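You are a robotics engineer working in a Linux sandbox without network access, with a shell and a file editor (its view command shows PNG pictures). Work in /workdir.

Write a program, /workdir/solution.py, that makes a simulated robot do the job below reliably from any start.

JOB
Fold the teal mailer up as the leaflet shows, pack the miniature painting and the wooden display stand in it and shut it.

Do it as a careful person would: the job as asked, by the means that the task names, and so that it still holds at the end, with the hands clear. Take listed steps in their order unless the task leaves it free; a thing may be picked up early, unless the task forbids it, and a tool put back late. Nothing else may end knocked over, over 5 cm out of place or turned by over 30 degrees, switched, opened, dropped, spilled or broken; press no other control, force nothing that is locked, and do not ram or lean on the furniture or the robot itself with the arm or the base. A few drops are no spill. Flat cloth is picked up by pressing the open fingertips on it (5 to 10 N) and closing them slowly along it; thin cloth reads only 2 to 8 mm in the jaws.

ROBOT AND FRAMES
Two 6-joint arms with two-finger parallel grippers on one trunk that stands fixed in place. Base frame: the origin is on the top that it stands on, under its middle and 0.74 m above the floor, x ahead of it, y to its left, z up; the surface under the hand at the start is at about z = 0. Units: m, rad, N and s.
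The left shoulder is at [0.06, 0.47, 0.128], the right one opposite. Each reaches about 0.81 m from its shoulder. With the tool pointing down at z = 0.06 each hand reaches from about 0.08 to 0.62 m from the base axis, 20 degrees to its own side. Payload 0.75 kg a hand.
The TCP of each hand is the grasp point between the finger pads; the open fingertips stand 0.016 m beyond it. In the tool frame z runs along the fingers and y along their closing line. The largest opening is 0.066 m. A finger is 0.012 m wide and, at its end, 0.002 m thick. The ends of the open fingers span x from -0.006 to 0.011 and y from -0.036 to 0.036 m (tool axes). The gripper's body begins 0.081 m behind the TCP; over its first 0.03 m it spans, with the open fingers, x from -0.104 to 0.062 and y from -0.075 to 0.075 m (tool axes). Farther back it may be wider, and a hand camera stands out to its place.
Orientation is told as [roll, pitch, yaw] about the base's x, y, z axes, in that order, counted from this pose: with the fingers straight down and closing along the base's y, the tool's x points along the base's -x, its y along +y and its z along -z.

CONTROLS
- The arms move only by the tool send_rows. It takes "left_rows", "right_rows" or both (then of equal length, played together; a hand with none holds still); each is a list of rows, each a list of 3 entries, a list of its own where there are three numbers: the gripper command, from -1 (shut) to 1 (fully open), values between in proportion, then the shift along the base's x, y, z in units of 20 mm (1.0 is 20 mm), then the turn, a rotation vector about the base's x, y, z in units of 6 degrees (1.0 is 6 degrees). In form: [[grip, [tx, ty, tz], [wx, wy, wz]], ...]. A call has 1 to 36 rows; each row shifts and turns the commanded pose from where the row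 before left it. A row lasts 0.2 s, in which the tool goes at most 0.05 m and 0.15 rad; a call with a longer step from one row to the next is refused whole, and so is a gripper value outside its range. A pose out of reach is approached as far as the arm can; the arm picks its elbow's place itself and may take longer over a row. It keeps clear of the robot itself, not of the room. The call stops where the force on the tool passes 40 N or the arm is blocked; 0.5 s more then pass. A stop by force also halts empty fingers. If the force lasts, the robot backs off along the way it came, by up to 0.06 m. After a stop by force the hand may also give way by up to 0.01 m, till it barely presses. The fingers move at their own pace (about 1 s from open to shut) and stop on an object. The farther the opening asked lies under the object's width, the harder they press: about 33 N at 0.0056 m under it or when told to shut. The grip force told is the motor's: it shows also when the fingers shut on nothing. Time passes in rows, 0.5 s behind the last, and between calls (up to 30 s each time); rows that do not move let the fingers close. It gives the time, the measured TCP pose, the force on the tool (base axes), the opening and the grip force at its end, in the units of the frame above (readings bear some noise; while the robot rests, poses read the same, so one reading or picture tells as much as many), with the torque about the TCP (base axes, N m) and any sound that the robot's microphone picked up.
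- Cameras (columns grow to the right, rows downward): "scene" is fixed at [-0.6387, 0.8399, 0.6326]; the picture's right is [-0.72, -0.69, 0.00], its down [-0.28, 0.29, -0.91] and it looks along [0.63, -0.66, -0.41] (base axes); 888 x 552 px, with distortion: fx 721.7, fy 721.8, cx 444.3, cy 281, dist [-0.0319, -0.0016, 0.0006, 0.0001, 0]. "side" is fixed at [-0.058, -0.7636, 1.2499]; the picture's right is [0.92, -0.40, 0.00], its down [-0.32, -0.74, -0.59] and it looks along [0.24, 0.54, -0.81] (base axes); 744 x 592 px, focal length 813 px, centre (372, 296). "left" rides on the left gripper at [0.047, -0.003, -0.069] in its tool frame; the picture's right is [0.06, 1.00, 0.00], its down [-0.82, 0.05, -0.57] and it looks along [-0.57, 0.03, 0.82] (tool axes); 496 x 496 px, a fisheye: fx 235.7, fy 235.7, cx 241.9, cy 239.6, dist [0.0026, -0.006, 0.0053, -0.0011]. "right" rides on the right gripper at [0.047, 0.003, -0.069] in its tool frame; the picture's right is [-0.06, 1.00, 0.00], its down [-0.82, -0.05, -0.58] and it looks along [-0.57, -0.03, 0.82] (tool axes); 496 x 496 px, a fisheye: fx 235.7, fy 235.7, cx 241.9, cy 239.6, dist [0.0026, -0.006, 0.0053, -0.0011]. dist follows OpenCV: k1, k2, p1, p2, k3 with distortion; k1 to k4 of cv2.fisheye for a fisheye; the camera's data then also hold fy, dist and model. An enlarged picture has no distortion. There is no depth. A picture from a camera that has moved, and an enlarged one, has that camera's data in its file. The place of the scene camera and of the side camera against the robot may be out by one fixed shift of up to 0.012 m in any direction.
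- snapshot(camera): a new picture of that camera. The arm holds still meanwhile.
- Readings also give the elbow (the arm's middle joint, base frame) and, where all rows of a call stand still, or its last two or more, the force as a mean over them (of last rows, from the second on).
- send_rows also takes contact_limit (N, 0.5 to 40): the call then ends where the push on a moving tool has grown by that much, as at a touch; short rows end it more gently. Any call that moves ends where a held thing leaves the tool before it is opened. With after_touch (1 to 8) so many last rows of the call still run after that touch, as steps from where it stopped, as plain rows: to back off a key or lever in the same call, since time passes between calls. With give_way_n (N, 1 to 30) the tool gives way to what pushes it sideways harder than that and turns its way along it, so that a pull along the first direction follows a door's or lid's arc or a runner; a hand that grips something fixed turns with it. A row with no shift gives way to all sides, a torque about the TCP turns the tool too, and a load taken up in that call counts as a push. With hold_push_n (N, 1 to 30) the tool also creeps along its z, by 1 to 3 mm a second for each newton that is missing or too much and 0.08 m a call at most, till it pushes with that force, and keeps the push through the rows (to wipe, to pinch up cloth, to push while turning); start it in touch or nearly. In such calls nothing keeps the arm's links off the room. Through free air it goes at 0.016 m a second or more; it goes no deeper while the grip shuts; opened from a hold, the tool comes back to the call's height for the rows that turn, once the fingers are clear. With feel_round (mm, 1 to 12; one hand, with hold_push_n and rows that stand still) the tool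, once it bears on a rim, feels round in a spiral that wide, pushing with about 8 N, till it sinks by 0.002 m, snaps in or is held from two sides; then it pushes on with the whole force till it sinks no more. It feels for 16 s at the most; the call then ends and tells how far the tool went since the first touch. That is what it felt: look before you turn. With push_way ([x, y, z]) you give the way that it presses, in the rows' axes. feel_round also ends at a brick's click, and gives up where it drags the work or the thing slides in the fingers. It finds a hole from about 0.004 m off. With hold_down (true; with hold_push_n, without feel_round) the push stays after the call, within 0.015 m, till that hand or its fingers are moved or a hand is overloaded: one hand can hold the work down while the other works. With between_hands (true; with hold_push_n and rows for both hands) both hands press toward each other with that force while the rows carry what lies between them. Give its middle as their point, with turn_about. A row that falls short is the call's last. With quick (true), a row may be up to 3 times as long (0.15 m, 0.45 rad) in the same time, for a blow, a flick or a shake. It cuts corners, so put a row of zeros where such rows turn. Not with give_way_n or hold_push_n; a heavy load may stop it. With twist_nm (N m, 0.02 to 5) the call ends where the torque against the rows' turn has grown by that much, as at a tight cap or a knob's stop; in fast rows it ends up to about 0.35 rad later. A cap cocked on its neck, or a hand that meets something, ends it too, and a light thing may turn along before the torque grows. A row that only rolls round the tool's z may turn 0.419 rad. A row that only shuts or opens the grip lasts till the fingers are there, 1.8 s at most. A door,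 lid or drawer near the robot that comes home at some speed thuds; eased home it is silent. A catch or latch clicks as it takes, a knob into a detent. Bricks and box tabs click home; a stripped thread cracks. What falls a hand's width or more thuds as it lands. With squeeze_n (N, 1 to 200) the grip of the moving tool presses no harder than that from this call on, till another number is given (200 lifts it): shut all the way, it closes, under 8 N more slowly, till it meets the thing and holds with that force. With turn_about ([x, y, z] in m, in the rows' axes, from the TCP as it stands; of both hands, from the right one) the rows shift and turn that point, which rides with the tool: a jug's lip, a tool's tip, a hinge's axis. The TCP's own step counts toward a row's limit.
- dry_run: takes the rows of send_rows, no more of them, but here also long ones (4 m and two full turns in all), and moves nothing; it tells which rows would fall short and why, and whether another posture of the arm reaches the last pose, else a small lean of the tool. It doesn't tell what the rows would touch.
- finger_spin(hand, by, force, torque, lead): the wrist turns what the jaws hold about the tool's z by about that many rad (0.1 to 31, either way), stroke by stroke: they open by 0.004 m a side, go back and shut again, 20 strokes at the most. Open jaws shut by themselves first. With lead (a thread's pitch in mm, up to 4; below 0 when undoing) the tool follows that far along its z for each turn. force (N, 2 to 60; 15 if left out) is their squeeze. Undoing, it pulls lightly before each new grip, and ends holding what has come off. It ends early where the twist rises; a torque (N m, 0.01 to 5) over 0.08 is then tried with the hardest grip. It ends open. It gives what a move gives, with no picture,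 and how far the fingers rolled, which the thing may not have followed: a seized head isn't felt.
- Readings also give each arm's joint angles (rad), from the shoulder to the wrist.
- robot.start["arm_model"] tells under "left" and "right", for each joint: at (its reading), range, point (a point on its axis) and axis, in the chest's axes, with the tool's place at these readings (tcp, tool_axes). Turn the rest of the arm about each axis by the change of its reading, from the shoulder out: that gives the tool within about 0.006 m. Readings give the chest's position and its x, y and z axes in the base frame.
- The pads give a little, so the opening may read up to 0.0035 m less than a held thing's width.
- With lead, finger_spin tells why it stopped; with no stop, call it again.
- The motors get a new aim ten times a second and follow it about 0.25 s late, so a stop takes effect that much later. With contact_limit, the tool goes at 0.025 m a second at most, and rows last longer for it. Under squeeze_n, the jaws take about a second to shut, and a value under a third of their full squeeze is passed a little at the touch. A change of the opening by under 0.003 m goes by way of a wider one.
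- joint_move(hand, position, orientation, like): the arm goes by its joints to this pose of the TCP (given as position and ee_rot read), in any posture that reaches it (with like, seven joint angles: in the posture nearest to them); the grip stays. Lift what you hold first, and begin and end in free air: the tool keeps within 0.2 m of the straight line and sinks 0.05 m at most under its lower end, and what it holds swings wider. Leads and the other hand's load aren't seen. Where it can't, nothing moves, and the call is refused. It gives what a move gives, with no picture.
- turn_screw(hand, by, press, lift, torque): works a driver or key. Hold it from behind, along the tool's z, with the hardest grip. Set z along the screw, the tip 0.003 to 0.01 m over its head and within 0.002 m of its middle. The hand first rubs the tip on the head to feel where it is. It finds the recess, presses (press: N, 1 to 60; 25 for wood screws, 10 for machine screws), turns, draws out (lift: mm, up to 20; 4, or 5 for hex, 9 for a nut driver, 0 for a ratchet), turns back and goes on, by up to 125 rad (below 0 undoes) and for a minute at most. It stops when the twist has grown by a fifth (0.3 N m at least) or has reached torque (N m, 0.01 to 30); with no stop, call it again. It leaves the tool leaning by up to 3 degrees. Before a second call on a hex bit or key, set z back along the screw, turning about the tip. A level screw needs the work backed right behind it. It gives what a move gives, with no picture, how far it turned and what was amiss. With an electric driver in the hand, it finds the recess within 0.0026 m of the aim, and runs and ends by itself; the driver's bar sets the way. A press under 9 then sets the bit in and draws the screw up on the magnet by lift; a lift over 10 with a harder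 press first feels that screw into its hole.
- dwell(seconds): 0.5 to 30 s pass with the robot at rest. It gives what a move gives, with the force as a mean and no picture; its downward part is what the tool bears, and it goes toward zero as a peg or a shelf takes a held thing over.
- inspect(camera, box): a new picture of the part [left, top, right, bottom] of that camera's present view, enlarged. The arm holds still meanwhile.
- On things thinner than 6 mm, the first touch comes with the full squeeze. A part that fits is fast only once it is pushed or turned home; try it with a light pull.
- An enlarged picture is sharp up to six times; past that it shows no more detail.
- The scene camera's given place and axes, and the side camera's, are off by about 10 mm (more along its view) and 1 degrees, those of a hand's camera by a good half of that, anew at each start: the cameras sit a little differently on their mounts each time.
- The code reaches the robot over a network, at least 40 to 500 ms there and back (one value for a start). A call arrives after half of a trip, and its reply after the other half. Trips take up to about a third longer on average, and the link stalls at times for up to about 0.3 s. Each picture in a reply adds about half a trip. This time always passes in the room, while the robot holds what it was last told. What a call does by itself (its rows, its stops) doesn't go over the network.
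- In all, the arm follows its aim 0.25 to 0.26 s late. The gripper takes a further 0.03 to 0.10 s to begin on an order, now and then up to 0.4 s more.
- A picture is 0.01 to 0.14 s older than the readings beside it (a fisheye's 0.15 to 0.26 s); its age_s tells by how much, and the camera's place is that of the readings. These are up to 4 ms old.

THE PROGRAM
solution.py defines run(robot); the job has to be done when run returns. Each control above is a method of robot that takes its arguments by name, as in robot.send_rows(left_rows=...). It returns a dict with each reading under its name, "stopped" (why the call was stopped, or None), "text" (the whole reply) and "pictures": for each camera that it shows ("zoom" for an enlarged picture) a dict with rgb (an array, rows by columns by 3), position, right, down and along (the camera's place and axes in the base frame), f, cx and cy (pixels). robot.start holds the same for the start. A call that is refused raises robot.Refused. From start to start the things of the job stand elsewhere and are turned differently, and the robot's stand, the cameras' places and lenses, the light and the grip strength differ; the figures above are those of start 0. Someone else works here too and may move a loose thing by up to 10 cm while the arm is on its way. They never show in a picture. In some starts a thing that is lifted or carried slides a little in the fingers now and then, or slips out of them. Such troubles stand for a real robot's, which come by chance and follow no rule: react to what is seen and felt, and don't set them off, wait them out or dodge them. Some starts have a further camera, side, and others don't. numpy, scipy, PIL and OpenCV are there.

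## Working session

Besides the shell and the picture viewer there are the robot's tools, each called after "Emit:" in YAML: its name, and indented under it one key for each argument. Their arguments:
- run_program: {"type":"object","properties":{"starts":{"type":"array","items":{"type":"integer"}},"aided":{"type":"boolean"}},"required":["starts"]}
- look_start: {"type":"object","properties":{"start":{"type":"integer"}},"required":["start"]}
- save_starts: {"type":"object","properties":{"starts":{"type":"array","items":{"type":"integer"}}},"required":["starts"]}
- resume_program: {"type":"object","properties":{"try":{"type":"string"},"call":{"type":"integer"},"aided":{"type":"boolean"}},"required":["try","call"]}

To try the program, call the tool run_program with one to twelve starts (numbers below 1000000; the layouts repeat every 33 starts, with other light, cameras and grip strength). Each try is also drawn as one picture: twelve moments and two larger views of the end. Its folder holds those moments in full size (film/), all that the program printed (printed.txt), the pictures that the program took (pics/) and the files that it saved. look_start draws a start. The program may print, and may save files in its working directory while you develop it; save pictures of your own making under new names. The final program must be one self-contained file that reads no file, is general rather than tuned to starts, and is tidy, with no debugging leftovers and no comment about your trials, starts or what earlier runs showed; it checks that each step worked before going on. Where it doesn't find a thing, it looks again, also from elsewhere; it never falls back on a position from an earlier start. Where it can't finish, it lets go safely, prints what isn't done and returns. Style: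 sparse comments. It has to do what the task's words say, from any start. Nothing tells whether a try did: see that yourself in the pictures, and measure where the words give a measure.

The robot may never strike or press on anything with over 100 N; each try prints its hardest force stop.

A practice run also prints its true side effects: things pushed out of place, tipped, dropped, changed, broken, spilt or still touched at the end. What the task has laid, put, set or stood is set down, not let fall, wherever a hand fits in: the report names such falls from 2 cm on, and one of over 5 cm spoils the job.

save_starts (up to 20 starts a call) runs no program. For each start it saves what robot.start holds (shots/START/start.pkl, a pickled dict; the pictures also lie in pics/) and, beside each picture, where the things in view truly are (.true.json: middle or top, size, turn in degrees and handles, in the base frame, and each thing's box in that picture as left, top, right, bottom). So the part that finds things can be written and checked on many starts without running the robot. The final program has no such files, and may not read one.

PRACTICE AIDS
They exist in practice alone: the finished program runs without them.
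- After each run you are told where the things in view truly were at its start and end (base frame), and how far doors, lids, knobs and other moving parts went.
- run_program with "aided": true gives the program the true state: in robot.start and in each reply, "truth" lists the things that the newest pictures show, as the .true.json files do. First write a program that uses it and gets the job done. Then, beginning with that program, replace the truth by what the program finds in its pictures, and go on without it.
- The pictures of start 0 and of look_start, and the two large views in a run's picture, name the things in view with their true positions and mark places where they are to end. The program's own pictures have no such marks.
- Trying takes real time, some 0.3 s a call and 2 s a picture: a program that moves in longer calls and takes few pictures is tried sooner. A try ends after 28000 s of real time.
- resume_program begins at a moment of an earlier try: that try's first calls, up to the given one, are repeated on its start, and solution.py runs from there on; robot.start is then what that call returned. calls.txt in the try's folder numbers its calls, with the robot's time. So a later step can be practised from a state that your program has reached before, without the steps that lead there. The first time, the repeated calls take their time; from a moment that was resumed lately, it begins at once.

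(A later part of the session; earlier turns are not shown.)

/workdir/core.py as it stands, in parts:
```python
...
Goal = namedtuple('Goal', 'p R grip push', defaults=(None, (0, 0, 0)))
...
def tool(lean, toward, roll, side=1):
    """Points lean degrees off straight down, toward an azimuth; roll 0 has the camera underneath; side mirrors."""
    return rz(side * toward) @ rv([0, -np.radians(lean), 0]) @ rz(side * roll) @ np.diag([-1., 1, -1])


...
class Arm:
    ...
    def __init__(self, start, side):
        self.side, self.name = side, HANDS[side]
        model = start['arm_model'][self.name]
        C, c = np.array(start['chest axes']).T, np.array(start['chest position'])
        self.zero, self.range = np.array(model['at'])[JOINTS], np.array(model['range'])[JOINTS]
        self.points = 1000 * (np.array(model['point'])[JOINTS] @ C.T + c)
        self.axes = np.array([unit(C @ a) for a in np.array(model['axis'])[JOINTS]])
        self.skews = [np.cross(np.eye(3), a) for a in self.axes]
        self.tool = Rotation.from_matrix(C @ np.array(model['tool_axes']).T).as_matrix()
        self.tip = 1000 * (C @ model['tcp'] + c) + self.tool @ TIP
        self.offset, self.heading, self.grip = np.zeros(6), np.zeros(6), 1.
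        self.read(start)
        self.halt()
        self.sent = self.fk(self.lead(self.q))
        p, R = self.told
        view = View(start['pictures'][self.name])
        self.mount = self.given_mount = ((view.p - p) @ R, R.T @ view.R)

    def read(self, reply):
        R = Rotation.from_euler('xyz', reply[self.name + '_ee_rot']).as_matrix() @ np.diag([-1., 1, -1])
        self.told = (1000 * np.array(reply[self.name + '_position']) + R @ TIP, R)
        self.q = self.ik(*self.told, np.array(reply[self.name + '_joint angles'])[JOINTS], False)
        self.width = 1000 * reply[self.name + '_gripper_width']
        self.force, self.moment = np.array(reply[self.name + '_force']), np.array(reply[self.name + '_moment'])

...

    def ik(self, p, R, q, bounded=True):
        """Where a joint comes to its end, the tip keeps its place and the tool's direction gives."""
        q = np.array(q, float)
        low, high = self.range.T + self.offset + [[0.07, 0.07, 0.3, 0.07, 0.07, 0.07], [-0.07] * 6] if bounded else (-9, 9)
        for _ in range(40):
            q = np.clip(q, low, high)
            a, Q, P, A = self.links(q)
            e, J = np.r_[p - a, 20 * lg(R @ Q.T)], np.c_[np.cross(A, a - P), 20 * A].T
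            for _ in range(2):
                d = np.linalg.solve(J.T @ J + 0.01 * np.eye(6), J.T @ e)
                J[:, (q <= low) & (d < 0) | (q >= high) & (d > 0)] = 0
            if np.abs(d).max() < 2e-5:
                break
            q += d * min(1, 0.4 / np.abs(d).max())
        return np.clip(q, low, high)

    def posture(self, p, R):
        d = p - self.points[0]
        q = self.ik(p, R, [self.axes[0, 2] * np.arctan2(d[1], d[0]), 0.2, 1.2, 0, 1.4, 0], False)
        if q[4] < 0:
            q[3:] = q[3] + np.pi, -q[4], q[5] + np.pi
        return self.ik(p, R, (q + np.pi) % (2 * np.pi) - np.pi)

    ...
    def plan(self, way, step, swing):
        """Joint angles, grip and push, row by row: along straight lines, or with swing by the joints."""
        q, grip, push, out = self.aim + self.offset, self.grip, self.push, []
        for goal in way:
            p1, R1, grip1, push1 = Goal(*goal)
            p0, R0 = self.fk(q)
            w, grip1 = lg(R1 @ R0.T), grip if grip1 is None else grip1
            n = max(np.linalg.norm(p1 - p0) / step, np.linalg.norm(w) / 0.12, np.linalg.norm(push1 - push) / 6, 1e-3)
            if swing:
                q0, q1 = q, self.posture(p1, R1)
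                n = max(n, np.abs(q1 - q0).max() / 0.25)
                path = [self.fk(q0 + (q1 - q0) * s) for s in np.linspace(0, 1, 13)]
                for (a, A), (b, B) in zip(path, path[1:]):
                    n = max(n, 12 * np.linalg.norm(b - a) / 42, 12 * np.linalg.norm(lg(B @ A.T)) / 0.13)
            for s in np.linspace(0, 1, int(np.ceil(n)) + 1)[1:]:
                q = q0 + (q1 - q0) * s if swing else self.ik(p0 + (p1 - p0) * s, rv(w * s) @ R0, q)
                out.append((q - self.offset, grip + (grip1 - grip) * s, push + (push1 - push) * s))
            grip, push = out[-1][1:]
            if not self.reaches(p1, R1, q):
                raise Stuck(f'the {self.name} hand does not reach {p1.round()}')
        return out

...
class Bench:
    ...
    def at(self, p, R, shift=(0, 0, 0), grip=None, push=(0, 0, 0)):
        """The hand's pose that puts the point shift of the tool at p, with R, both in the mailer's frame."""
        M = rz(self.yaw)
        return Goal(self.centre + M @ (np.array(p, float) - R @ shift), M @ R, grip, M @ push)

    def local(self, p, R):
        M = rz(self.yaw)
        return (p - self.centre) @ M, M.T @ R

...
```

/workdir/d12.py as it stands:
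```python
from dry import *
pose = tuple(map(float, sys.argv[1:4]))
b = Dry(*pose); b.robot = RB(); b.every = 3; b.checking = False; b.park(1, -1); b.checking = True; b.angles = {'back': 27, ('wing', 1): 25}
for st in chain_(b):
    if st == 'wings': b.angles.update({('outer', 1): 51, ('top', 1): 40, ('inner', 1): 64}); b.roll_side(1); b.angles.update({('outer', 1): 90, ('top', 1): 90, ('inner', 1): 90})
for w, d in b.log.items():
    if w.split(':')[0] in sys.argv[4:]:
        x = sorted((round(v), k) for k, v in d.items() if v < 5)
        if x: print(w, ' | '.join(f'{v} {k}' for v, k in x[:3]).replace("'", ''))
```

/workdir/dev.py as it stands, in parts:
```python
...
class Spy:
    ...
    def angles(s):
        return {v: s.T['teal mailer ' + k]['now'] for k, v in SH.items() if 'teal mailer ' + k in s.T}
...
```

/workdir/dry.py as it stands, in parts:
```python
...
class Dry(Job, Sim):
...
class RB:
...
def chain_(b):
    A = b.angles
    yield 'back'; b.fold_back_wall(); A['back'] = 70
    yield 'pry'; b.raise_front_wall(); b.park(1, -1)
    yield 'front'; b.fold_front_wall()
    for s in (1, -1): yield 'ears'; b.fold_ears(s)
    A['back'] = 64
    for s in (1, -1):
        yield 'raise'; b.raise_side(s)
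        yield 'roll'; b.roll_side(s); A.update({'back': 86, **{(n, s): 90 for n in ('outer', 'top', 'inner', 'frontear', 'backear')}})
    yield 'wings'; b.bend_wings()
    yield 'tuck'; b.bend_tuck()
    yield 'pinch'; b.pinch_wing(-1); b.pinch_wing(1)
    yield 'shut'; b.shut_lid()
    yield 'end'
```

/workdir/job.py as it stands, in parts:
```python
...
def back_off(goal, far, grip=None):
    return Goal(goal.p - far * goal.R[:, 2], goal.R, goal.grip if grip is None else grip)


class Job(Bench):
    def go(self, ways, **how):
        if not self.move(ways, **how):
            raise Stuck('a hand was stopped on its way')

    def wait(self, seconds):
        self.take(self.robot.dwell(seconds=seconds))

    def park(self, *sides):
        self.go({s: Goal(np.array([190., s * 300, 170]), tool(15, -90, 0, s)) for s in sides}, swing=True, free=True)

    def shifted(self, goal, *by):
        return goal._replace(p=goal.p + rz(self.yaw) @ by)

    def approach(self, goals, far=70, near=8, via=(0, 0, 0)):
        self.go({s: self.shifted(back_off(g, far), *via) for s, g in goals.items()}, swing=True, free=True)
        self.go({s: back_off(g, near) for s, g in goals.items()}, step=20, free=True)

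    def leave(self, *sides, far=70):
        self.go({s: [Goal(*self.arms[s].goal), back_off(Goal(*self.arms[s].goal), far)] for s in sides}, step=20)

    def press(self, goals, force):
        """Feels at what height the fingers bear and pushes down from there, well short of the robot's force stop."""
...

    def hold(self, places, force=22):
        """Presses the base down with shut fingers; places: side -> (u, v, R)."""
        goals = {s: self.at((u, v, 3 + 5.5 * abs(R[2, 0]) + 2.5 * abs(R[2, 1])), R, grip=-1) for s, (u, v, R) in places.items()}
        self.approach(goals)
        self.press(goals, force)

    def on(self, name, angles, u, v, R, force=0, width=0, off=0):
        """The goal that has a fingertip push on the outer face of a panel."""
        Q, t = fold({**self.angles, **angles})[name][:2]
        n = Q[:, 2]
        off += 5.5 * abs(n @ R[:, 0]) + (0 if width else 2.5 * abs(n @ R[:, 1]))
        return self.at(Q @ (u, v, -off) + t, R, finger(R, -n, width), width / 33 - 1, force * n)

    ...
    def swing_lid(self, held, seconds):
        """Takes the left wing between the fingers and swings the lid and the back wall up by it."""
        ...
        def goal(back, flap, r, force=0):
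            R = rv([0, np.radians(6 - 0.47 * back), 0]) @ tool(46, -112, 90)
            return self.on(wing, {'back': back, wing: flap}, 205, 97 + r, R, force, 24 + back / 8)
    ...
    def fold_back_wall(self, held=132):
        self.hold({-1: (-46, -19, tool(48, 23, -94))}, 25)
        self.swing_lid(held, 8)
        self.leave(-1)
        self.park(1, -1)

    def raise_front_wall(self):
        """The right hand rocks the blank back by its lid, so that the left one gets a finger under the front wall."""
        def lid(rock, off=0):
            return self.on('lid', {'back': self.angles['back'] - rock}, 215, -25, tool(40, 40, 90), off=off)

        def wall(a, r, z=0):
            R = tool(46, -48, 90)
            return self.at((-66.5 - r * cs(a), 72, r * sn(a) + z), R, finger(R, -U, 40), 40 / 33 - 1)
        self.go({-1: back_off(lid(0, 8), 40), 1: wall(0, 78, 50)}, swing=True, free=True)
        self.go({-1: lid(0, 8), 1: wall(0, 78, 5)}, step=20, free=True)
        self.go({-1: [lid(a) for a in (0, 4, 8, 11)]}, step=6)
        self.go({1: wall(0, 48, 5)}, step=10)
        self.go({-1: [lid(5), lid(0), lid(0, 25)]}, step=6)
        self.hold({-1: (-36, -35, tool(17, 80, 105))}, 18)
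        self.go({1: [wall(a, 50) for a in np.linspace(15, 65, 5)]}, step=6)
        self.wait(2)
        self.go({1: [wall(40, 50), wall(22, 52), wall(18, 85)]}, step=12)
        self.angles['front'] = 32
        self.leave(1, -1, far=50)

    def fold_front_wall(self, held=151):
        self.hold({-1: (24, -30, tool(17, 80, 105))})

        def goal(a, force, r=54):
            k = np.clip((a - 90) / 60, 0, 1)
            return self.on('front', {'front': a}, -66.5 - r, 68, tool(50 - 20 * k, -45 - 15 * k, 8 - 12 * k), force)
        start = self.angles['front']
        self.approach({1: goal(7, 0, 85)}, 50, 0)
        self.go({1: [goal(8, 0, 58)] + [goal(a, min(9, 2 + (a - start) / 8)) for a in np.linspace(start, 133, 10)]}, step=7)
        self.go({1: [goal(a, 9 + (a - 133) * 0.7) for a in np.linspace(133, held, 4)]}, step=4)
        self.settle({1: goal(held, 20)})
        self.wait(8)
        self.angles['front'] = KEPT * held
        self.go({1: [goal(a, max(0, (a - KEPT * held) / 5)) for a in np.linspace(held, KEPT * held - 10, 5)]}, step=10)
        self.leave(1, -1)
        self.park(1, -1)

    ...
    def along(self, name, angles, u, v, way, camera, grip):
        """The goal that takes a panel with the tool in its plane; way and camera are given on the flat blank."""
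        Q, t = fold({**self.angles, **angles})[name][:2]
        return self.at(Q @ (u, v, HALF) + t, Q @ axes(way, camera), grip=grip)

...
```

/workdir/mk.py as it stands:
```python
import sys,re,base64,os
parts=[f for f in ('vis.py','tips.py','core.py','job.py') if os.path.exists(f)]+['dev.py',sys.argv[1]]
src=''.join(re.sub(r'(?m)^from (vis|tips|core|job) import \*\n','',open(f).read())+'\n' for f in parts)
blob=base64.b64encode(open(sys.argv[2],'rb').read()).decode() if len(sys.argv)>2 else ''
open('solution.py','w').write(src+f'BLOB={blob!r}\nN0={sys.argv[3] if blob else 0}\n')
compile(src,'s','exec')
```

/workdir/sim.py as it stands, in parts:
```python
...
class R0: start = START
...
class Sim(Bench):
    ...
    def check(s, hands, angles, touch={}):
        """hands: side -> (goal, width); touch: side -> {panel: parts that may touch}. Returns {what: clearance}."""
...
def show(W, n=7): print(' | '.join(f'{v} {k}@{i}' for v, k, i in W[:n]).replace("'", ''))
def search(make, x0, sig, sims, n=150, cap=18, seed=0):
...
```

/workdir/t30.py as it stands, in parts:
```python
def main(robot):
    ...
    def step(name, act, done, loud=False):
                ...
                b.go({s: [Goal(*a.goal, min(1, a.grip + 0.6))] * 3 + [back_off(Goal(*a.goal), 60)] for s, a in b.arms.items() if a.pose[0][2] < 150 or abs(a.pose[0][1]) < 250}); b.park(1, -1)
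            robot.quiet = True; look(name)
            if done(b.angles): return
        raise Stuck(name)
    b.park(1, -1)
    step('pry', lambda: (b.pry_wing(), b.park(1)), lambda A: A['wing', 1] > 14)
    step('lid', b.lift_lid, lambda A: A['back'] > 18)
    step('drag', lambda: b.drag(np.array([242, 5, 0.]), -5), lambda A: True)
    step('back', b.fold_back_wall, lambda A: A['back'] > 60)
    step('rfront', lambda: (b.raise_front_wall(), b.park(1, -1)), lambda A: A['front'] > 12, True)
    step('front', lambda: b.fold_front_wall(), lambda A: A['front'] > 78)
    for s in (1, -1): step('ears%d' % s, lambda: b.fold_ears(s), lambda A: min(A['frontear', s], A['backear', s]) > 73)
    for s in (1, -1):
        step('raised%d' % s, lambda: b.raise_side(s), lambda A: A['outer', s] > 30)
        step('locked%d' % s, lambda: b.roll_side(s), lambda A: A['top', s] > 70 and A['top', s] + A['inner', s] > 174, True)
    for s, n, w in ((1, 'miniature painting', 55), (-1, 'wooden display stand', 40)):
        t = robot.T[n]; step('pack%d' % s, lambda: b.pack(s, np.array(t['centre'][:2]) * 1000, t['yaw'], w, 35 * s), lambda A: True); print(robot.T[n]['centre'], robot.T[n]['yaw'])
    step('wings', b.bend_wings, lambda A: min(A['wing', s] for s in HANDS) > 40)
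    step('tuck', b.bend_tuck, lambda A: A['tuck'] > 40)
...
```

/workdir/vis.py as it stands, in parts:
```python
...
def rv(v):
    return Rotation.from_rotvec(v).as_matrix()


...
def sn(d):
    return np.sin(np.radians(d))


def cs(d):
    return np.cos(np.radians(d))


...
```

```bash
cd /workdir && cat > d13.py <<'EOF'
from dry import *
res = {}
for pose in [(238, 9, -1), (240, 5, -5), (225, -10, 0), (255, 20, -8), (230, 20, 3), (250, -10, -8)]:
    b = Dry(*pose); b.robot = RB(); b.checking = False; b.park(1, -1); b.angles = {'back': 27, ('wing', 1): 25}
    old = b.move
    def mv(ways, step=35, swing=False, **k):
        f = sys._getframe(1)
        while f.f_code.co_name in ('go', 'park', 'approach', 'leave', 'hold', 'let_go', 'hold_front', 'press', 'roll', 'steer', 'turn'): f = f.f_back
        for h, w in ways.items():
            Q = np.degrees([b.arms[h].aim] + [p[0] for p in b.arms[h].plan(w if isinstance(w, list) else [w], step, swing)])
            if np.abs(Q[:, 4]).min() < 28 or np.abs(np.diff(Q, axis=0)).max() > 16 or np.abs(Q[:, [3, 5]]).max() > 160 or Q[:, 2].min() < 25:
                res.setdefault((f.f_code.co_name, f.f_lineno, h), []).append(f'q5={np.abs(Q[:, 4]).min():.0f},d={np.abs(np.diff(Q, axis=0)).max():.0f},w={np.abs(Q[:, [3, 5]]).max():.0f},q3={Q[:, 2].min():.0f}')
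        return old(ways, step, swing, **k)
    b.move = mv
    for _ in chain_(b): pass
for k, v in res.items(): print(k, *v)
EOF
python3 d13.py
```

```text
('swing_lid', 89, 1) q5=8,d=22,w=128,q3=89 q5=3,d=49,w=137,q3=81 q5=11,d=16,w=126,q3=92 q5=4,d=48,w=171,q3=74 q5=13,d=14,w=125,q3=99 q5=1,d=67,w=171,q3=70
('swing_lid', 93, 1) q5=8,d=34,w=128,q3=114 q5=3,d=81,w=137,q3=109 q5=11,d=23,w=126,q3=114 q5=4,d=45,w=171,q3=105 q5=13,d=21,w=125,q3=120 q5=3,d=93,w=171,q3=101
('raise_front_wall', 135, 1) q5=28,d=2,w=161,q3=134 q5=23,d=3,w=162,q3=136 q5=31,d=2,w=163,q3=129 q5=17,d=3,w=160,q3=140 q5=19,d=3,w=164,q3=134
('raise_front_wall', 137, 1) q5=28,d=3,w=161,q3=134 q5=23,d=4,w=162,q3=136 q5=31,d=3,w=163,q3=128 q5=17,d=5,w=160,q3=140 q5=19,d=5,w=164,q3=134
('fold_front_wall', 149, 1) q5=17,d=14,w=147,q3=129 q5=13,d=16,w=151,q3=128 q5=20,d=12,w=143,q3=125 q5=9,d=26,w=157,q3=130 q5=20,d=11,w=146,q3=130 q5=11,d=21,w=152,q3=125
('fold_front_wall', 150, 1) q5=17,d=7,w=51,q3=125 q5=14,d=7,w=36,q3=124 q5=20,d=6,w=58,q3=121 q5=12,d=6,w=16,q3=125 q5=20,d=6,w=65,q3=127 q5=13,d=6,w=17,q3=120
('fold_front_wall', 154, 1) q5=17,d=23,w=131,q3=125 q5=14,d=27,w=132,q3=124 q5=20,d=19,w=128,q3=121 q5=9,d=41,w=137,q3=125 q5=20,d=18,w=131,q3=127 q5=11,d=33,w=132,q3=120
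('fold_ears', 166, 1) q5=27,d=3,w=126,q3=121 q5=20,d=2,w=103,q3=128 q5=26,d=2,w=105,q3=125 q5=24,d=3,w=126,q3=123 q5=15,d=2,w=101,q3=126 q5=25,d=3,w=129,q3=129 q5=13,d=2,w=101,q3=132
('fold_ears', 170, 1) q5=27,d=5,w=119,q3=133 q5=24,d=5,w=121,q3=132 q5=26,d=3,w=97,q3=126 q5=25,d=6,w=126,q3=138 q5=25,d=2,w=99,q3=132
('fold_ears', 165, 1) q5=20,d=11,w=103,q3=151 q5=26,d=8,w=105,q3=149 q5=26,d=9,w=107,q3=140 q5=15,d=14,w=101,q3=150 q5=27,d=11,w=108,q3=145 q5=13,d=19,w=101,q3=155
('fold_ears', 166, -1) q5=24,d=3,w=125,q3=122 q5=16,d=2,w=101,q3=126 q5=22,d=4,w=131,q3=127 q5=10,d=3,w=102,q3=127 q5=26,d=3,w=127,q3=125 q5=16,d=2,w=102,q3=130 q5=19,d=4,w=137,q3=127 q5=7,d=3,w=101,q3=124 q5=26,d=3,w=123,q3=117 q5=20,d=2,w=101,q3=123 q5=22,d=4,w=136,q3=131 q5=8,d=4,w=104,q3=130
('fold_ears', 170, -1) q5=24,d=5,w=119,q3=131 q5=26,d=3,w=97,q3=126 q5=22,d=6,w=131,q3=134 q5=22,d=3,w=95,q3=127 q5=26,d=5,w=121,q3=135 q5=27,d=2,w=100,q3=130 q5=19,d=6,w=137,q3=131 q5=19,d=3,w=90,q3=124 q5=26,d=4,w=117,q3=128 q5=22,d=6,w=136,q3=136 q5=20,d=2,w=95,q3=130
('fold_ears', 165, -1) q5=27,d=9,w=107,q3=139 q5=16,d=13,w=101,q3=149 q5=21,d=12,w=106,q3=144 q5=10,d=21,w=102,q3=150 q5=16,d=14,w=102,q3=153 q5=17,d=12,w=105,q3=143 q5=7,d=27,w=101,q3=146 q5=20,d=10,w=101,q3=147 q5=20,d=12,w=106,q3=147 q5=8,d=29,w=104,q3=151
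('fold_ears', 171, -1) q5=26,d=6,w=97,q3=138 q5=22,d=8,w=95,q3=140 q5=27,d=7,w=100,q3=142 q5=19,d=8,w=90,q3=137 q5=20,d=9,w=95,q3=143
('raise_side', 201, 1) q5=23,d=4,w=87,q3=134 q5=19,d=5,w=95,q3=132 q5=19,d=5,w=94,q3=137
('raise_side', 203, 1) q5=23,d=5,w=71,q3=134 q5=19,d=6,w=74,q3=132 q5=19,d=7,w=72,q3=137
('roll_side', 232, -1) q5=23,d=7,w=50,q3=130 q5=14,d=3,w=42,q3=127 q5=14,d=0,w=42,q3=127 q5=14,d=6,w=48,q3=126 q5=16,d=0,w=48,q3=126 q5=21,d=8,w=50,q3=130 q5=13,d=3,w=24,q3=127 q5=13,d=0,w=24,q3=127 q5=13,d=9,w=33,q3=126 q5=14,d=0,w=33,q3=126 q5=23,d=7,w=50,q3=131 q5=13,d=4,w=46,q3=131 q5=13,d=0,w=46,q3=131 q5=13,d=6,w=52,q3=131 q5=15,d=0,w=52,q3=131 q5=22,d=7,w=50,q3=126 q5=14,d=3,w=13,q3=122 q5=14,d=0,w=13,q3=122 q5=14,d=9,w=22,q3=122 q5=14,d=0,w=22,q3=122 q5=25,d=7,w=50,q3=128 q5=16,d=3,w=53,q3=125 q5=16,d=0,w=53,q3=125 q5=16,d=4,w=56,q3=125 q5=19,d=0,w=56,q3=125 q5=21,d=8,w=50,q3=131 q5=12,d=3,w=16,q3=129 q5=12,d=0,w=16,q3=129 q5=12,d=11,w=27,q3=128 q5=13,d=0,w=27,q3=128
('roll_side', 247, -1) q5=16,d=4,w=48,q3=126 q5=14,d=4,w=33,q3=126 q5=15,d=4,w=52,q3=131 q5=14,d=4,w=22,q3=122 q5=19,d=4,w=56,q3=125 q5=13,d=4,w=27,q3=128
('roll_side', 248, -1) q5=27,d=7,w=50,q3=129 q5=25,d=7,w=50,q3=130 q5=27,d=8,w=50,q3=131 q5=25,d=7,w=50,q3=126 q5=25,d=8,w=50,q3=131
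('raise_side', 201, -1) q5=20,d=5,w=94,q3=131 q5=16,d=6,w=104,q3=133 q5=21,d=5,w=91,q3=135 q5=14,d=6,w=113,q3=129 q5=23,d=4,w=89,q3=129 q5=15,d=6,w=106,q3=135
('raise_side', 203, -1) q5=20,d=6,w=74,q3=131 q5=16,d=8,w=76,q3=133 q5=21,d=6,w=72,q3=135 q5=14,d=9,w=79,q3=129 q5=23,d=5,w=72,q3=129 q5=15,d=8,w=75,q3=135
('roll_side', 232, 1) q5=24,d=8,w=50,q3=131 q5=15,d=4,w=55,q3=130 q5=15,d=0,w=55,q3=130 q5=15,d=4,w=59,q3=130 q5=17,d=0,w=59,q3=130 q5=28,d=8,w=57,q3=131 q5=19,d=4,w=68,q3=129 q5=19,d=0,w=68,q3=129 q5=19,d=2,w=70,q3=129 q5=21,d=0,w=70,q3=129 q5=23,d=7,w=50,q3=130 q5=14,d=3,w=41,q3=127 q5=14,d=0,w=41,q3=127 q5=14,d=7,w=47,q3=127 q5=16,d=0,w=47,q3=127 q5=23,d=3,w=81,q3=131 q5=23,d=0,w=81,q3=131 q5=23,d=3,w=81,q3=130 q5=26,d=0,w=81,q3=130 q5=22,d=9,w=50,q3=131 q5=12,d=3,w=35,q3=133 q5=12,d=0,w=35,q3=133 q5=12,d=8,w=44,q3=132 q5=14,d=0,w=44,q3=132 q5=22,d=4,w=74,q3=125 q5=22,d=0,w=74,q3=125 q5=22,d=2,w=75,q3=124 q5=25,d=0,w=75,q3=124
('roll_side', 247, 1) q5=17,d=4,w=59,q3=130 q5=21,d=4,w=70,q3=129 q5=16,d=4,w=47,q3=127 q5=26,d=4,w=81,q3=130 q5=14,d=4,w=44,q3=132 q5=25,d=3,w=75,q3=124
('bend_wings', 274, 1) q5=23,d=4,w=59,q3=128 q5=27,d=3,w=66,q3=124 q5=19,d=4,w=48,q3=128 q5=19,d=4,w=47,q3=133
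('bend_wings', 275, 1) q5=23,d=0,w=59,q3=128 q5=27,d=0,w=66,q3=124 q5=19,d=0,w=48,q3=128 q5=19,d=0,w=47,q3=133
('bend_wings', 276, 1) q5=14,d=25,w=101,q3=104 q5=15,d=24,w=98,q3=104 q5=14,d=26,w=102,q3=99 q5=15,d=24,w=94,q3=107 q5=14,d=27,w=105,q3=105 q5=15,d=23,w=94,q3=100
('bend_wings', 276, -1) q5=14,d=34,w=102,q3=99 q5=14,d=36,w=104,q3=98 q5=14,d=35,w=103,q3=104 q5=13,d=36,w=104,q3=92 q5=15,d=34,w=99,q3=98 q5=13,d=36,w=106,q3=100
('bend_wings', 278, -1) q5=27,d=8,w=102,q3=99 q5=26,d=8,w=103,q3=104 q5=24,d=9,w=99,q3=98
('bend_wings', 279, -1) q5=27,d=0,w=67,q3=124 q5=26,d=0,w=66,q3=128 q5=24,d=0,w=60,q3=122
('bend_wings', 280, -1) q5=27,d=3,w=67,q3=124 q5=26,d=3,w=66,q3=128 q5=24,d=3,w=60,q3=122
('bend_tuck', 304, 1) q5=24,d=8,w=50,q3=131 q5=15,d=4,w=55,q3=130 q5=15,d=0,w=55,q3=130 q5=15,d=4,w=59,q3=130 q5=17,d=0,w=59,q3=130 q5=28,d=8,w=57,q3=131 q5=19,d=4,w=68,q3=129 q5=19,d=0,w=68,q3=129 q5=19,d=2,w=70,q3=129 q5=21,d=0,w=70,q3=129 q5=23,d=7,w=50,q3=130 q5=14,d=3,w=41,q3=127 q5=14,d=0,w=41,q3=127 q5=14,d=7,w=47,q3=127 q5=16,d=0,w=47,q3=127 q5=23,d=3,w=81,q3=131 q5=23,d=0,w=81,q3=131 q5=23,d=3,w=81,q3=130 q5=26,d=0,w=81,q3=130 q5=22,d=9,w=50,q3=131 q5=12,d=3,w=35,q3=133 q5=12,d=0,w=35,q3=133 q5=12,d=8,w=44,q3=132 q5=14,d=0,w=44,q3=132 q5=22,d=4,w=74,q3=125 q5=22,d=0,w=74,q3=125 q5=22,d=2,w=75,q3=124 q5=25,d=0,w=75,q3=124
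('bend_tuck', 307, -1) q5=33,d=16,w=130,q3=84 q5=32,d=17,w=130,q3=89 q5=29,d=18,w=134,q3=80
('bend_tuck', 312, 1) q5=17,d=4,w=59,q3=130 q5=21,d=4,w=70,q3=129 q5=16,d=4,w=47,q3=127 q5=26,d=4,w=81,q3=130 q5=14,d=4,w=44,q3=132 q5=25,d=3,w=75,q3=124
('pinch_wing', 291, 1) q5=24,d=8,w=50,q3=131 q5=15,d=4,w=55,q3=130 q5=15,d=0,w=55,q3=130 q5=15,d=4,w=59,q3=130 q5=17,d=0,w=59,q3=130 q5=28,d=8,w=57,q3=131 q5=19,d=4,w=68,q3=129 q5=19,d=0,w=68,q3=129 q5=19,d=2,w=70,q3=129 q5=21,d=0,w=70,q3=129 q5=23,d=7,w=50,q3=130 q5=14,d=3,w=41,q3=127 q5=14,d=0,w=41,q3=127 q5=14,d=7,w=47,q3=127 q5=16,d=0,w=47,q3=127 q5=23,d=3,w=81,q3=131 q5=23,d=0,w=81,q3=131 q5=23,d=3,w=81,q3=130 q5=26,d=0,w=81,q3=130 q5=22,d=9,w=50,q3=131 q5=12,d=3,w=35,q3=133 q5=12,d=0,w=35,q3=133 q5=12,d=8,w=44,q3=132 q5=14,d=0,w=44,q3=132 q5=22,d=4,w=74,q3=125 q5=22,d=0,w=74,q3=125 q5=22,d=2,w=75,q3=124 q5=25,d=0,w=75,q3=124
('pinch_wing', 297, 1) q5=17,d=4,w=59,q3=130 q5=21,d=4,w=70,q3=129 q5=16,d=4,w=47,q3=127 q5=26,d=4,w=81,q3=130 q5=14,d=4,w=44,q3=132 q5=25,d=3,w=75,q3=124
('pinch_wing', 291, -1) q5=23,d=7,w=50,q3=130 q5=14,d=3,w=42,q3=127 q5=14,d=0,w=42,q3=127 q5=14,d=6,w=48,q3=126 q5=16,d=0,w=48,q3=126 q5=21,d=8,w=50,q3=130 q5=13,d=3,w=24,q3=127 q5=13,d=0,w=24,q3=127 q5=13,d=9,w=33,q3=126 q5=14,d=0,w=33,q3=126 q5=23,d=7,w=50,q3=131 q5=13,d=4,w=46,q3=131 q5=13,d=0,w=46,q3=131 q5=13,d=6,w=52,q3=131 q5=15,d=0,w=52,q3=131 q5=22,d=7,w=50,q3=126 q5=14,d=3,w=13,q3=122 q5=14,d=0,w=13,q3=122 q5=14,d=9,w=22,q3=122 q5=14,d=0,w=22,q3=122 q5=25,d=7,w=50,q3=128 q5=16,d=3,w=53,q3=125 q5=16,d=0,w=53,q3=125 q5=16,d=4,w=56,q3=125 q5=19,d=0,w=56,q3=125 q5=21,d=8,w=50,q3=131 q5=12,d=3,w=16,q3=129 q5=12,d=0,w=16,q3=129 q5=12,d=11,w=27,q3=128 q5=13,d=0,w=27,q3=128
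('pinch_wing', 297, -1) q5=16,d=4,w=48,q3=126 q5=14,d=4,w=33,q3=126 q5=15,d=4,w=52,q3=131 q5=14,d=4,w=22,q3=122 q5=19,d=4,w=56,q3=125 q5=13,d=4,w=27,q3=128
('pinch_wing', 298, -1) q5=27,d=7,w=50,q3=129 q5=25,d=7,w=50,q3=130 q5=27,d=8,w=50,q3=131 q5=25,d=7,w=50,q3=126 q5=25,d=8,w=50,q3=131
('raise_front_wall', 129, 1) q5=32,d=3,w=161,q3=131 q5=39,d=3,w=161,q3=127 q5=26,d=3,w=161,q3=131 q5=27,d=3,w=163,q3=131
('raise_front_wall', 130, 1) q5=31,d=7,w=161,q3=136 q5=37,d=5,w=161,q3=127 q5=26,d=9,w=161,q3=141 q5=26,d=8,w=163,q3=135
('raise_front_wall', 132, 1) q5=27,d=2,w=141,q3=138 q5=23,d=2,w=136,q3=143 q5=23,d=2,w=141,q3=137
('raise_front_wall', 139, 1) q5=31,d=5,w=162,q3=137 q5=38,d=3,w=160,q3=128 q5=26,d=7,w=164,q3=143 q5=27,d=5,w=165,q3=137
('chain_', 38, 1) q5=37,d=3,w=162,q3=131 q5=44,d=3,w=160,q3=130 q5=31,d=3,w=164,q3=131 q5=31,d=3,w=165,q3=131
('fold_ears', 171, 1) q5=26,d=6,w=97,q3=139 q5=25,d=8,w=99,q3=145
('roll_side', 248, 1) q5=27,d=7,w=50,q3=130 q5=26,d=8,w=50,q3=131
('bend_tuck', 313, 1) q5=27,d=7,w=50,q3=130 q5=26,d=8,w=50,q3=131
('pinch_wing', 298, 1) q5=27,d=7,w=50,q3=130 q5=26,d=8,w=50,q3=131
('fold_front_wall', 155, 1) q5=25,d=7,w=137,q3=142 q5=25,d=6,w=132,q3=136
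('roll_side', 234, 1) q5=40,d=7,w=161,q3=131 q5=37,d=3,w=161,q3=136
('raise_side', 199, -1) q5=27,d=2,w=113,q3=156
('raise_side', 206, -1) q5=27,d=3,w=66,q3=131
('bend_wings', 278, 1) q5=26,d=9,w=94,q3=107
('bend_wings', 279, 1) q5=26,d=0,w=61,q3=123
('bend_wings', 280, 1) q5=26,d=3,w=61,q3=123
('shut_lid', 331, -1) q5=75,d=9,w=50,q3=19 q5=97,d=7,w=33,q3=19
```

```bash
cd /workdir && python3 - <<'EOF'
import re
s = open('core.py').read()
s = s.replace('''    def ik(self, p, R, q, bounded=True):
        """Where a joint comes to its end, the tip keeps its place and the tool's direction gives."""
        q = np.array(q, float)
        low, high = self.range.T + self.offset + [[0.07, 0.07, 0.3, 0.07, 0.07, 0.07], [-0.07] * 6] if bounded else (-9, 9)
''', '''    def ik(self, p, R, q, bounded=True, most=9):
        """Where a joint comes to its end or has turned by most, the tip keeps its place and the tool's direction gives."""
        q = np.array(q, float)
        low, high = self.limits + self.offset if bounded else (-9, 9)
        low, high = np.clip(low, q - most, q + most), np.clip(high, q - most, q + most)
''')
s = s.replace('''        self.points = 1000 *''', '''        self.limits = self.range.T + [[0.07], [-0.07]]
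        self.limits[0, [2, 4]] = 0.33, 0.14  # clear of the straight elbow and the straight wrist
        self.points = 1000 *''')
s = s.replace('''                q = q0 + (q1 - q0) * s if swing else self.ik(p0 + (p1 - p0) * s, rv(w * s) @ R0, q)
                out.append((q - self.offset, grip + (grip1 - grip) * s, push + (push1 - push) * s))
''', '''                for _ in range(20):
                    last, q = q, q0 + (q1 - q0) * s if swing else self.ik(p0 + (p1 - p0) * s, rv(w * s) @ R0, q, most=0.26)
                    out.append((q - self.offset, grip + (grip1 - grip) * s, push + (push1 - push) * s))
                    if np.abs(q - last).max() < 0.255:
                        break
''')
open('core.py', 'w').write(s)
s = open('job.py').read()
a, b = s.index('    def raise_front_wall'), s.index('    def fold_front_wall')
s = s[:a] + '''    def raise_front_wall(self, held=54):
        """The right hand rocks the blank up by its back wall, so that the left one can take the front wall by its edge."""
        def wall(rock, a, grip=-1):
            (p, R), Q = self.local(*self.along('front', {'front': a}, -104, 66, (cs(35), -sn(35), 0), V, 0)[:2]), rv(V * np.radians(rock))
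            return self.at(66.5 * U + Q @ (p - 66.5 * U), Q @ R, grip=grip)
        rock = self.angles['back'] - 3
        self.hold({-1: (112, -45, tool(10, 90, 0))}, 4)
        self.approach({1: wall(rock, 6, 1)}, 60, 0)
        self.go({1: wall(rock, 6)})
        self.leave(-1)
        self.go({1: [wall(rock * (1 - k), 6 + (held - 6) * k ** 0.7) for k in np.linspace(0, 1, 7)]}, step=8)
        self.wait(2)
        self.go({1: [wall(0, 42), wall(0, 42, 0.3), wall(0, 42, 0.3)]})
        self.leave(1, far=50)
        self.angles['front'] = 25
        self.park(1, -1)

''' + s[b:]
open('job.py', 'w').write(s)
s = open('dry.py').read()
s = s.replace("""    yield 'back'; b.fold_back_wall(); A['back'] = 70
    yield 'pry'; b.raise_front_wall(); b.park(1, -1)
""", """    yield 'pry'; b.raise_front_wall()
    yield 'back'; b.fold_back_wall(); A['back'] = 70
""")
open('dry.py', 'w').write(s)
EOF
cat > d14.py <<'EOF'
from dry import *
import dry
sims = [Dry(*p) for p in [(238, 9, -1), (240, 5, -5), (225, -10, 0), (255, 20, -8), (230, 20, 3)]]
def test(k, l1, t1):
    out = []
    for b in sims:
        b.angles = {'back': 27, ('wing', 1): 25}; a = b.arms[1]; q = None; m5 = 99; worst = (99, '')
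        for back in np.linspace(27, 134, 10):
            f = back / 132
            R = rv([0, np.radians(6 - k * back), 0]) @ tool(46 + l1 * f, -112 + t1 * f, 90)
            g = b.on(('wing', 1), {'back': back, ('wing', 1): 36}, 205, 122, R, 0, 24 + back / 8)
            q = a.posture(g.p, g.R); m5 = min(m5, np.degrees(q[4]))
            c = b.check({1: (g, 24 + back / 8), -1: (b.at((-46, -19, 5), tool(48, 23, -94)), 0)}, {'back': back, ('wing', 1): 36})
            worst = min(worst, *((round(v), kk) for kk, v in c.items() if kk[0] == 'L' and kk[2:5] not in ('tip',) and 'joint' not in kk))
        out.append((round(m5), *worst))
    print(k, l1, t1, min(o[0] for o in out), min(o[1:] for o in out), np.degrees(q).round())
for k in (0.47, 0.6):
    for l1 in (0, 12, 22): 
        for t1 in (-15, 0, 15): test(k, l1, t1)
EOF
python3 d14.py; python3 d12.py 240 5 -5 raise_front_wall fold_back_wall swing_lid
```

```text
0.47 0 -15 12 (13, 'L fin-1 lid') [ 83. -13. 140. -51.  23.  72.]
0.47 0 0 8 (13, 'L fin-1 lid') [ 87. -13. 146. -91.  26. 125.]
0.47 0 15 8 (10, 'L fin-1 lid') [  92.   -9.  150. -111.   40.  160.]
0.47 12 -15 10 (16, 'L fin-1 lid') [ 72. -17. 143.   8.  10.   7.]
0.47 12 0 8 (16, 'L fin-1 lid') [  76.  -17.  151. -145.   12.  171.]
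0.47 12 15 10 (15, 'L fin-1 tuck') [  82.  -11.  157. -150.   37. -171.]
0.47 22 -15 20 (22, 'L fin-1 tuck') [ 61. -16. 145.  70.  20. -61.]
0.47 22 0 21 (22, 'L fin-1 tuck') [  64.  -16.  154.  143.   21. -126.]
0.47 22 15 24 (24, 'L fin-1 tuck') [  68.   -9.  161.  171.   44. -145.]
0.6 0 -15 8 (0, "L fin+1 ('wing', 1)") [ 94.  -8. 143. -83.  38. 102.]
0.6 0 0 8 (28, 'L fin-1 tuck') [  96.   -5.  148. -105.   46.  136.]
0.6 0 15 8 (0, "L fin+1 ('wing', 1)") [  99.    2.  151. -116.   61.  162.]
0.6 12 -15 8 (29, 'L fin-1 tuck') [ 84. -14. 147. -90.  20. 101.]
0.6 12 0 8 (31, 'L fin-1 tuck') [  87.  -11.  154. -131.   34.  152.]
0.6 12 15 10 (30, 'L fin-1 tuck') [  92.   -2.  158. -137.   55.  171.]
0.6 22 -15 8 (31, 'L fin-1 tuck') [  77.  -17.  150. -125.    8.  131.]
0.6 22 0 15 (34, 'L fin-1 tuck') [  73.  -14.  158. -171.   28. -171.]
0.6 22 15 22 (33, 'L fin-1 tuck') [  78.   -1.  163. -168.   60. -171.]
raise_front_wall:128 -5 R fin-1 back | -5 R fin-1 lid
fold_back_wall:116 -14 R rail pole | 2 R wrist pole
swing_lid:88 -1 R fin-1 front | 2 R wrist pole
swing_lid:89 2 R wrist pole | 3 L joint
swing_lid:93 2 R wrist pole | 3 L joint
swing_lid:94 2 R wrist pole
fold_back_wall:118 -14 R rail pole | 2 R wrist pole
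fold_back_wall:119 1 R rail pole
```

```bash
cd /workdir && python3 - <<'EOF'
s = open('job.py').read()
s = s.replace("R = rv([0, np.radians(6 - 0.47 * back), 0]) @ tool(46, -112, 90)", "R = rv([0, np.radians(6 - 0.47 * back), 0]) @ tool(46 + back / 6.5, -112 - back / 8, 90)")
open('job.py', 'w').write(s)
EOF
cat > d14.py <<'EOF'
from dry import *
sims = [Dry(*p) for p in [(236, 11, 0), (240, 5, -5), (228, -10, 0), (250, 25, -8), (232, 25, 3), (232, 12, -7)]]
def make(b, u, v, lean, toward, roll, ky, kz):
    b.angles = {'back': 27, ('wing', 1): 25}
    R = tool(lean, toward - kz * b.yaw, roll); g = b.at((u, v - ky * b.centre[1], 5), R)
    return [({-1: (g, 0)}, {'back': 134, ('wing', 1): 36, 'front': 8}, {-1: {'front': ('tip', 'fin')}}), ({-1: (Goal(g.p + [-5, -25, 45], g.R), 0)}, {'back': 70})]
search(make, [-46, -19, 48, 28, -94, 0.6, 1], [3, 8, 4, 8, 8, .3, .3], sims, n=120, cap=14)
EOF
python3 d14.py
```

```text
[ -58.  -26.   47.   23. -105.    1.    1.] -2702
-9 R rail pole@0 | -4 R rail pole@0 | -3 R rail pole@0 | -3 R rail pole@0 | -2 R rail pole@0 | -1 R rail pole@0 | 5 R rail (wing, -1)@0
```

```bash
cd /workdir && cat > d14.py <<'EOF'
from dry import *
sims = [Dry(*p) for p in [(236, 11, 0), (240, 5, -5), (228, -10, 0), (250, 25, -8), (232, 25, 3), (232, 12, -7)]]
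def make(b, u, v, lean, toward, roll, ky, kz):
    R = tool(lean, toward - kz * b.yaw, roll); g = b.at((u, v - ky * b.centre[1], 5), R)
    return [({-1: (g, 0)}, {'back': 132, ('wing', 1): 36, 'front': 8}, {-1: {'front': ('tip', 'fin')}}), ({-1: (Goal(g.p + [-5, -25, 45], g.R), 0)}, {'back': 70})]
for b in sims: show(b.worst(make(b, -46, -19, 48, 23, -94, 0, 0)), 3)
for x0 in ([-55, -45, 48, 30, -94, 0.6, 1], [-55, -65, 50, 45, -110, 0.6, 1]):
    x = search(make, x0, [1.5, 12, 4, 10, 12, .3, .3], sims, n=160, cap=12); print(x)
EOF
python3 d14.py
```

```text
2 R rail lid@0 | 3 R rail tuck@0 | 4 R wrist pole@0
2 R rail lid@0 | 2 R wrist pole@0 | 3 R rail tuck@0
2 R rail lid@0 | 3 R rail tuck@0 | 9 R rail front@0
-13 R wrist pole@0 | 2 R arm pole@0 | 2 R rail lid@0
2 R rail lid@0 | 3 R rail tuck@0 | 3 R wrist pole@0
-9 R wrist pole@0 | -2 R rail pole@1 | 2 R arm pole@0
[-55. -50.  48.  19. -96.   1.   1.] -214
5 R rail (wing, -1)@0 | 5 R rail pole@0 | 6 R rail (wing, -1)@0 | 7 R rail (wing, -1)@0 | 9 R fin-1 (frontear, -1)@0 | 9 R fin-1 (frontear, -1)@0 | 9 R fish pole@0
[-55.3 -50.4  48.   19.2 -95.9   0.6   1.1]
[-60. -63.  45.  18. -99.   0.   1.] -263
5 R rail (wing, -1)@0 | 6 R rail (wing, -1)@0 | 6 R rail pole@0 | 8 R rail (wing, -1)@0 | 8 R rail pole@0 | 8 R tip-1 (frontear, -1)@0 | 8 R tip-1 (frontear, -1)@0
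[-59.6 -62.6  44.6  18.3 -99.2   0.4   1.1]
```

```bash
cd /workdir && python3 - <<'EOF'
s = open('job.py').read()
s = s.replace('''    def leave(self, *sides, far=70):
        self.go({s: [Goal(*self.arms[s].goal), back_off(Goal(*self.arms[s].goal), far)] for s in sides}, step=20)
''', '''    def leave(self, *sides, far=70, via=(0, 0, 0)):
        here = {s: Goal(*self.arms[s].goal) for s in sides}
        self.go({s: [g, self.shifted(back_off(g, far), *via)] for s, g in here.items()}, step=20)
''')
s = s.replace("def hold(self, places, force=22):", "def hold(self, places, force=22, **way):").replace('''        self.approach(goals)
        self.press(goals, force)''', '''        self.approach(goals, **way)
        self.press(goals, force)''')
s = s.replace('''        self.hold({-1: (-46, -19, tool(48, 23, -94))}, 25)
        self.swing_lid(held, 8)
        self.leave(-1)
''', '''        way = dict(far=12, via=(0, -25, 45))
        self.hold({-1: (-54, -50 - 0.6 * self.centre[1], tool(47, 19 - self.yaw, -96))}, 25, **way)
        self.swing_lid(held, 8)
        self.leave(-1, **way)
''')
open('job.py', 'w').write(s)
s = open('t30.py').read()
s = s.replace('''    step('back', b.fold_back_wall, lambda A: A['back'] > 60)
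    step('rfront', lambda: (b.raise_front_wall(), b.park(1, -1)), lambda A: A['front'] > 12, True)
''', '''    step('rfront', b.raise_front_wall, lambda A: A['front'] > 15, True)
    step('back', b.fold_back_wall, lambda A: A['back'] > 60, True)
''')
open('t30.py', 'w').write(s)
EOF
python3 d12.py 240 5 -5 raise_front_wall fold_back_wall swing_lid; python3 d12.py 232 20 2 raise_front_wall fold_back_wall swing_lid; python3 mk.py t30.py
```

```text
raise_front_wall:130 -5 R fin-1 back | -5 R fin-1 lid
swing_lid:89 -2 R fin-1 front | 0 R fin-1 (frontear, -1)
raise_front_wall:130 -5 R fin-1 back | -5 R fin-1 lid | 4 L dummy pole
raise_front_wall:131 4 L dummy pole
raise_front_wall:132 4 L dummy pole
swing_lid:89 -2 R fin-1 (frontear, -1) | -2 R fin-1 front
```

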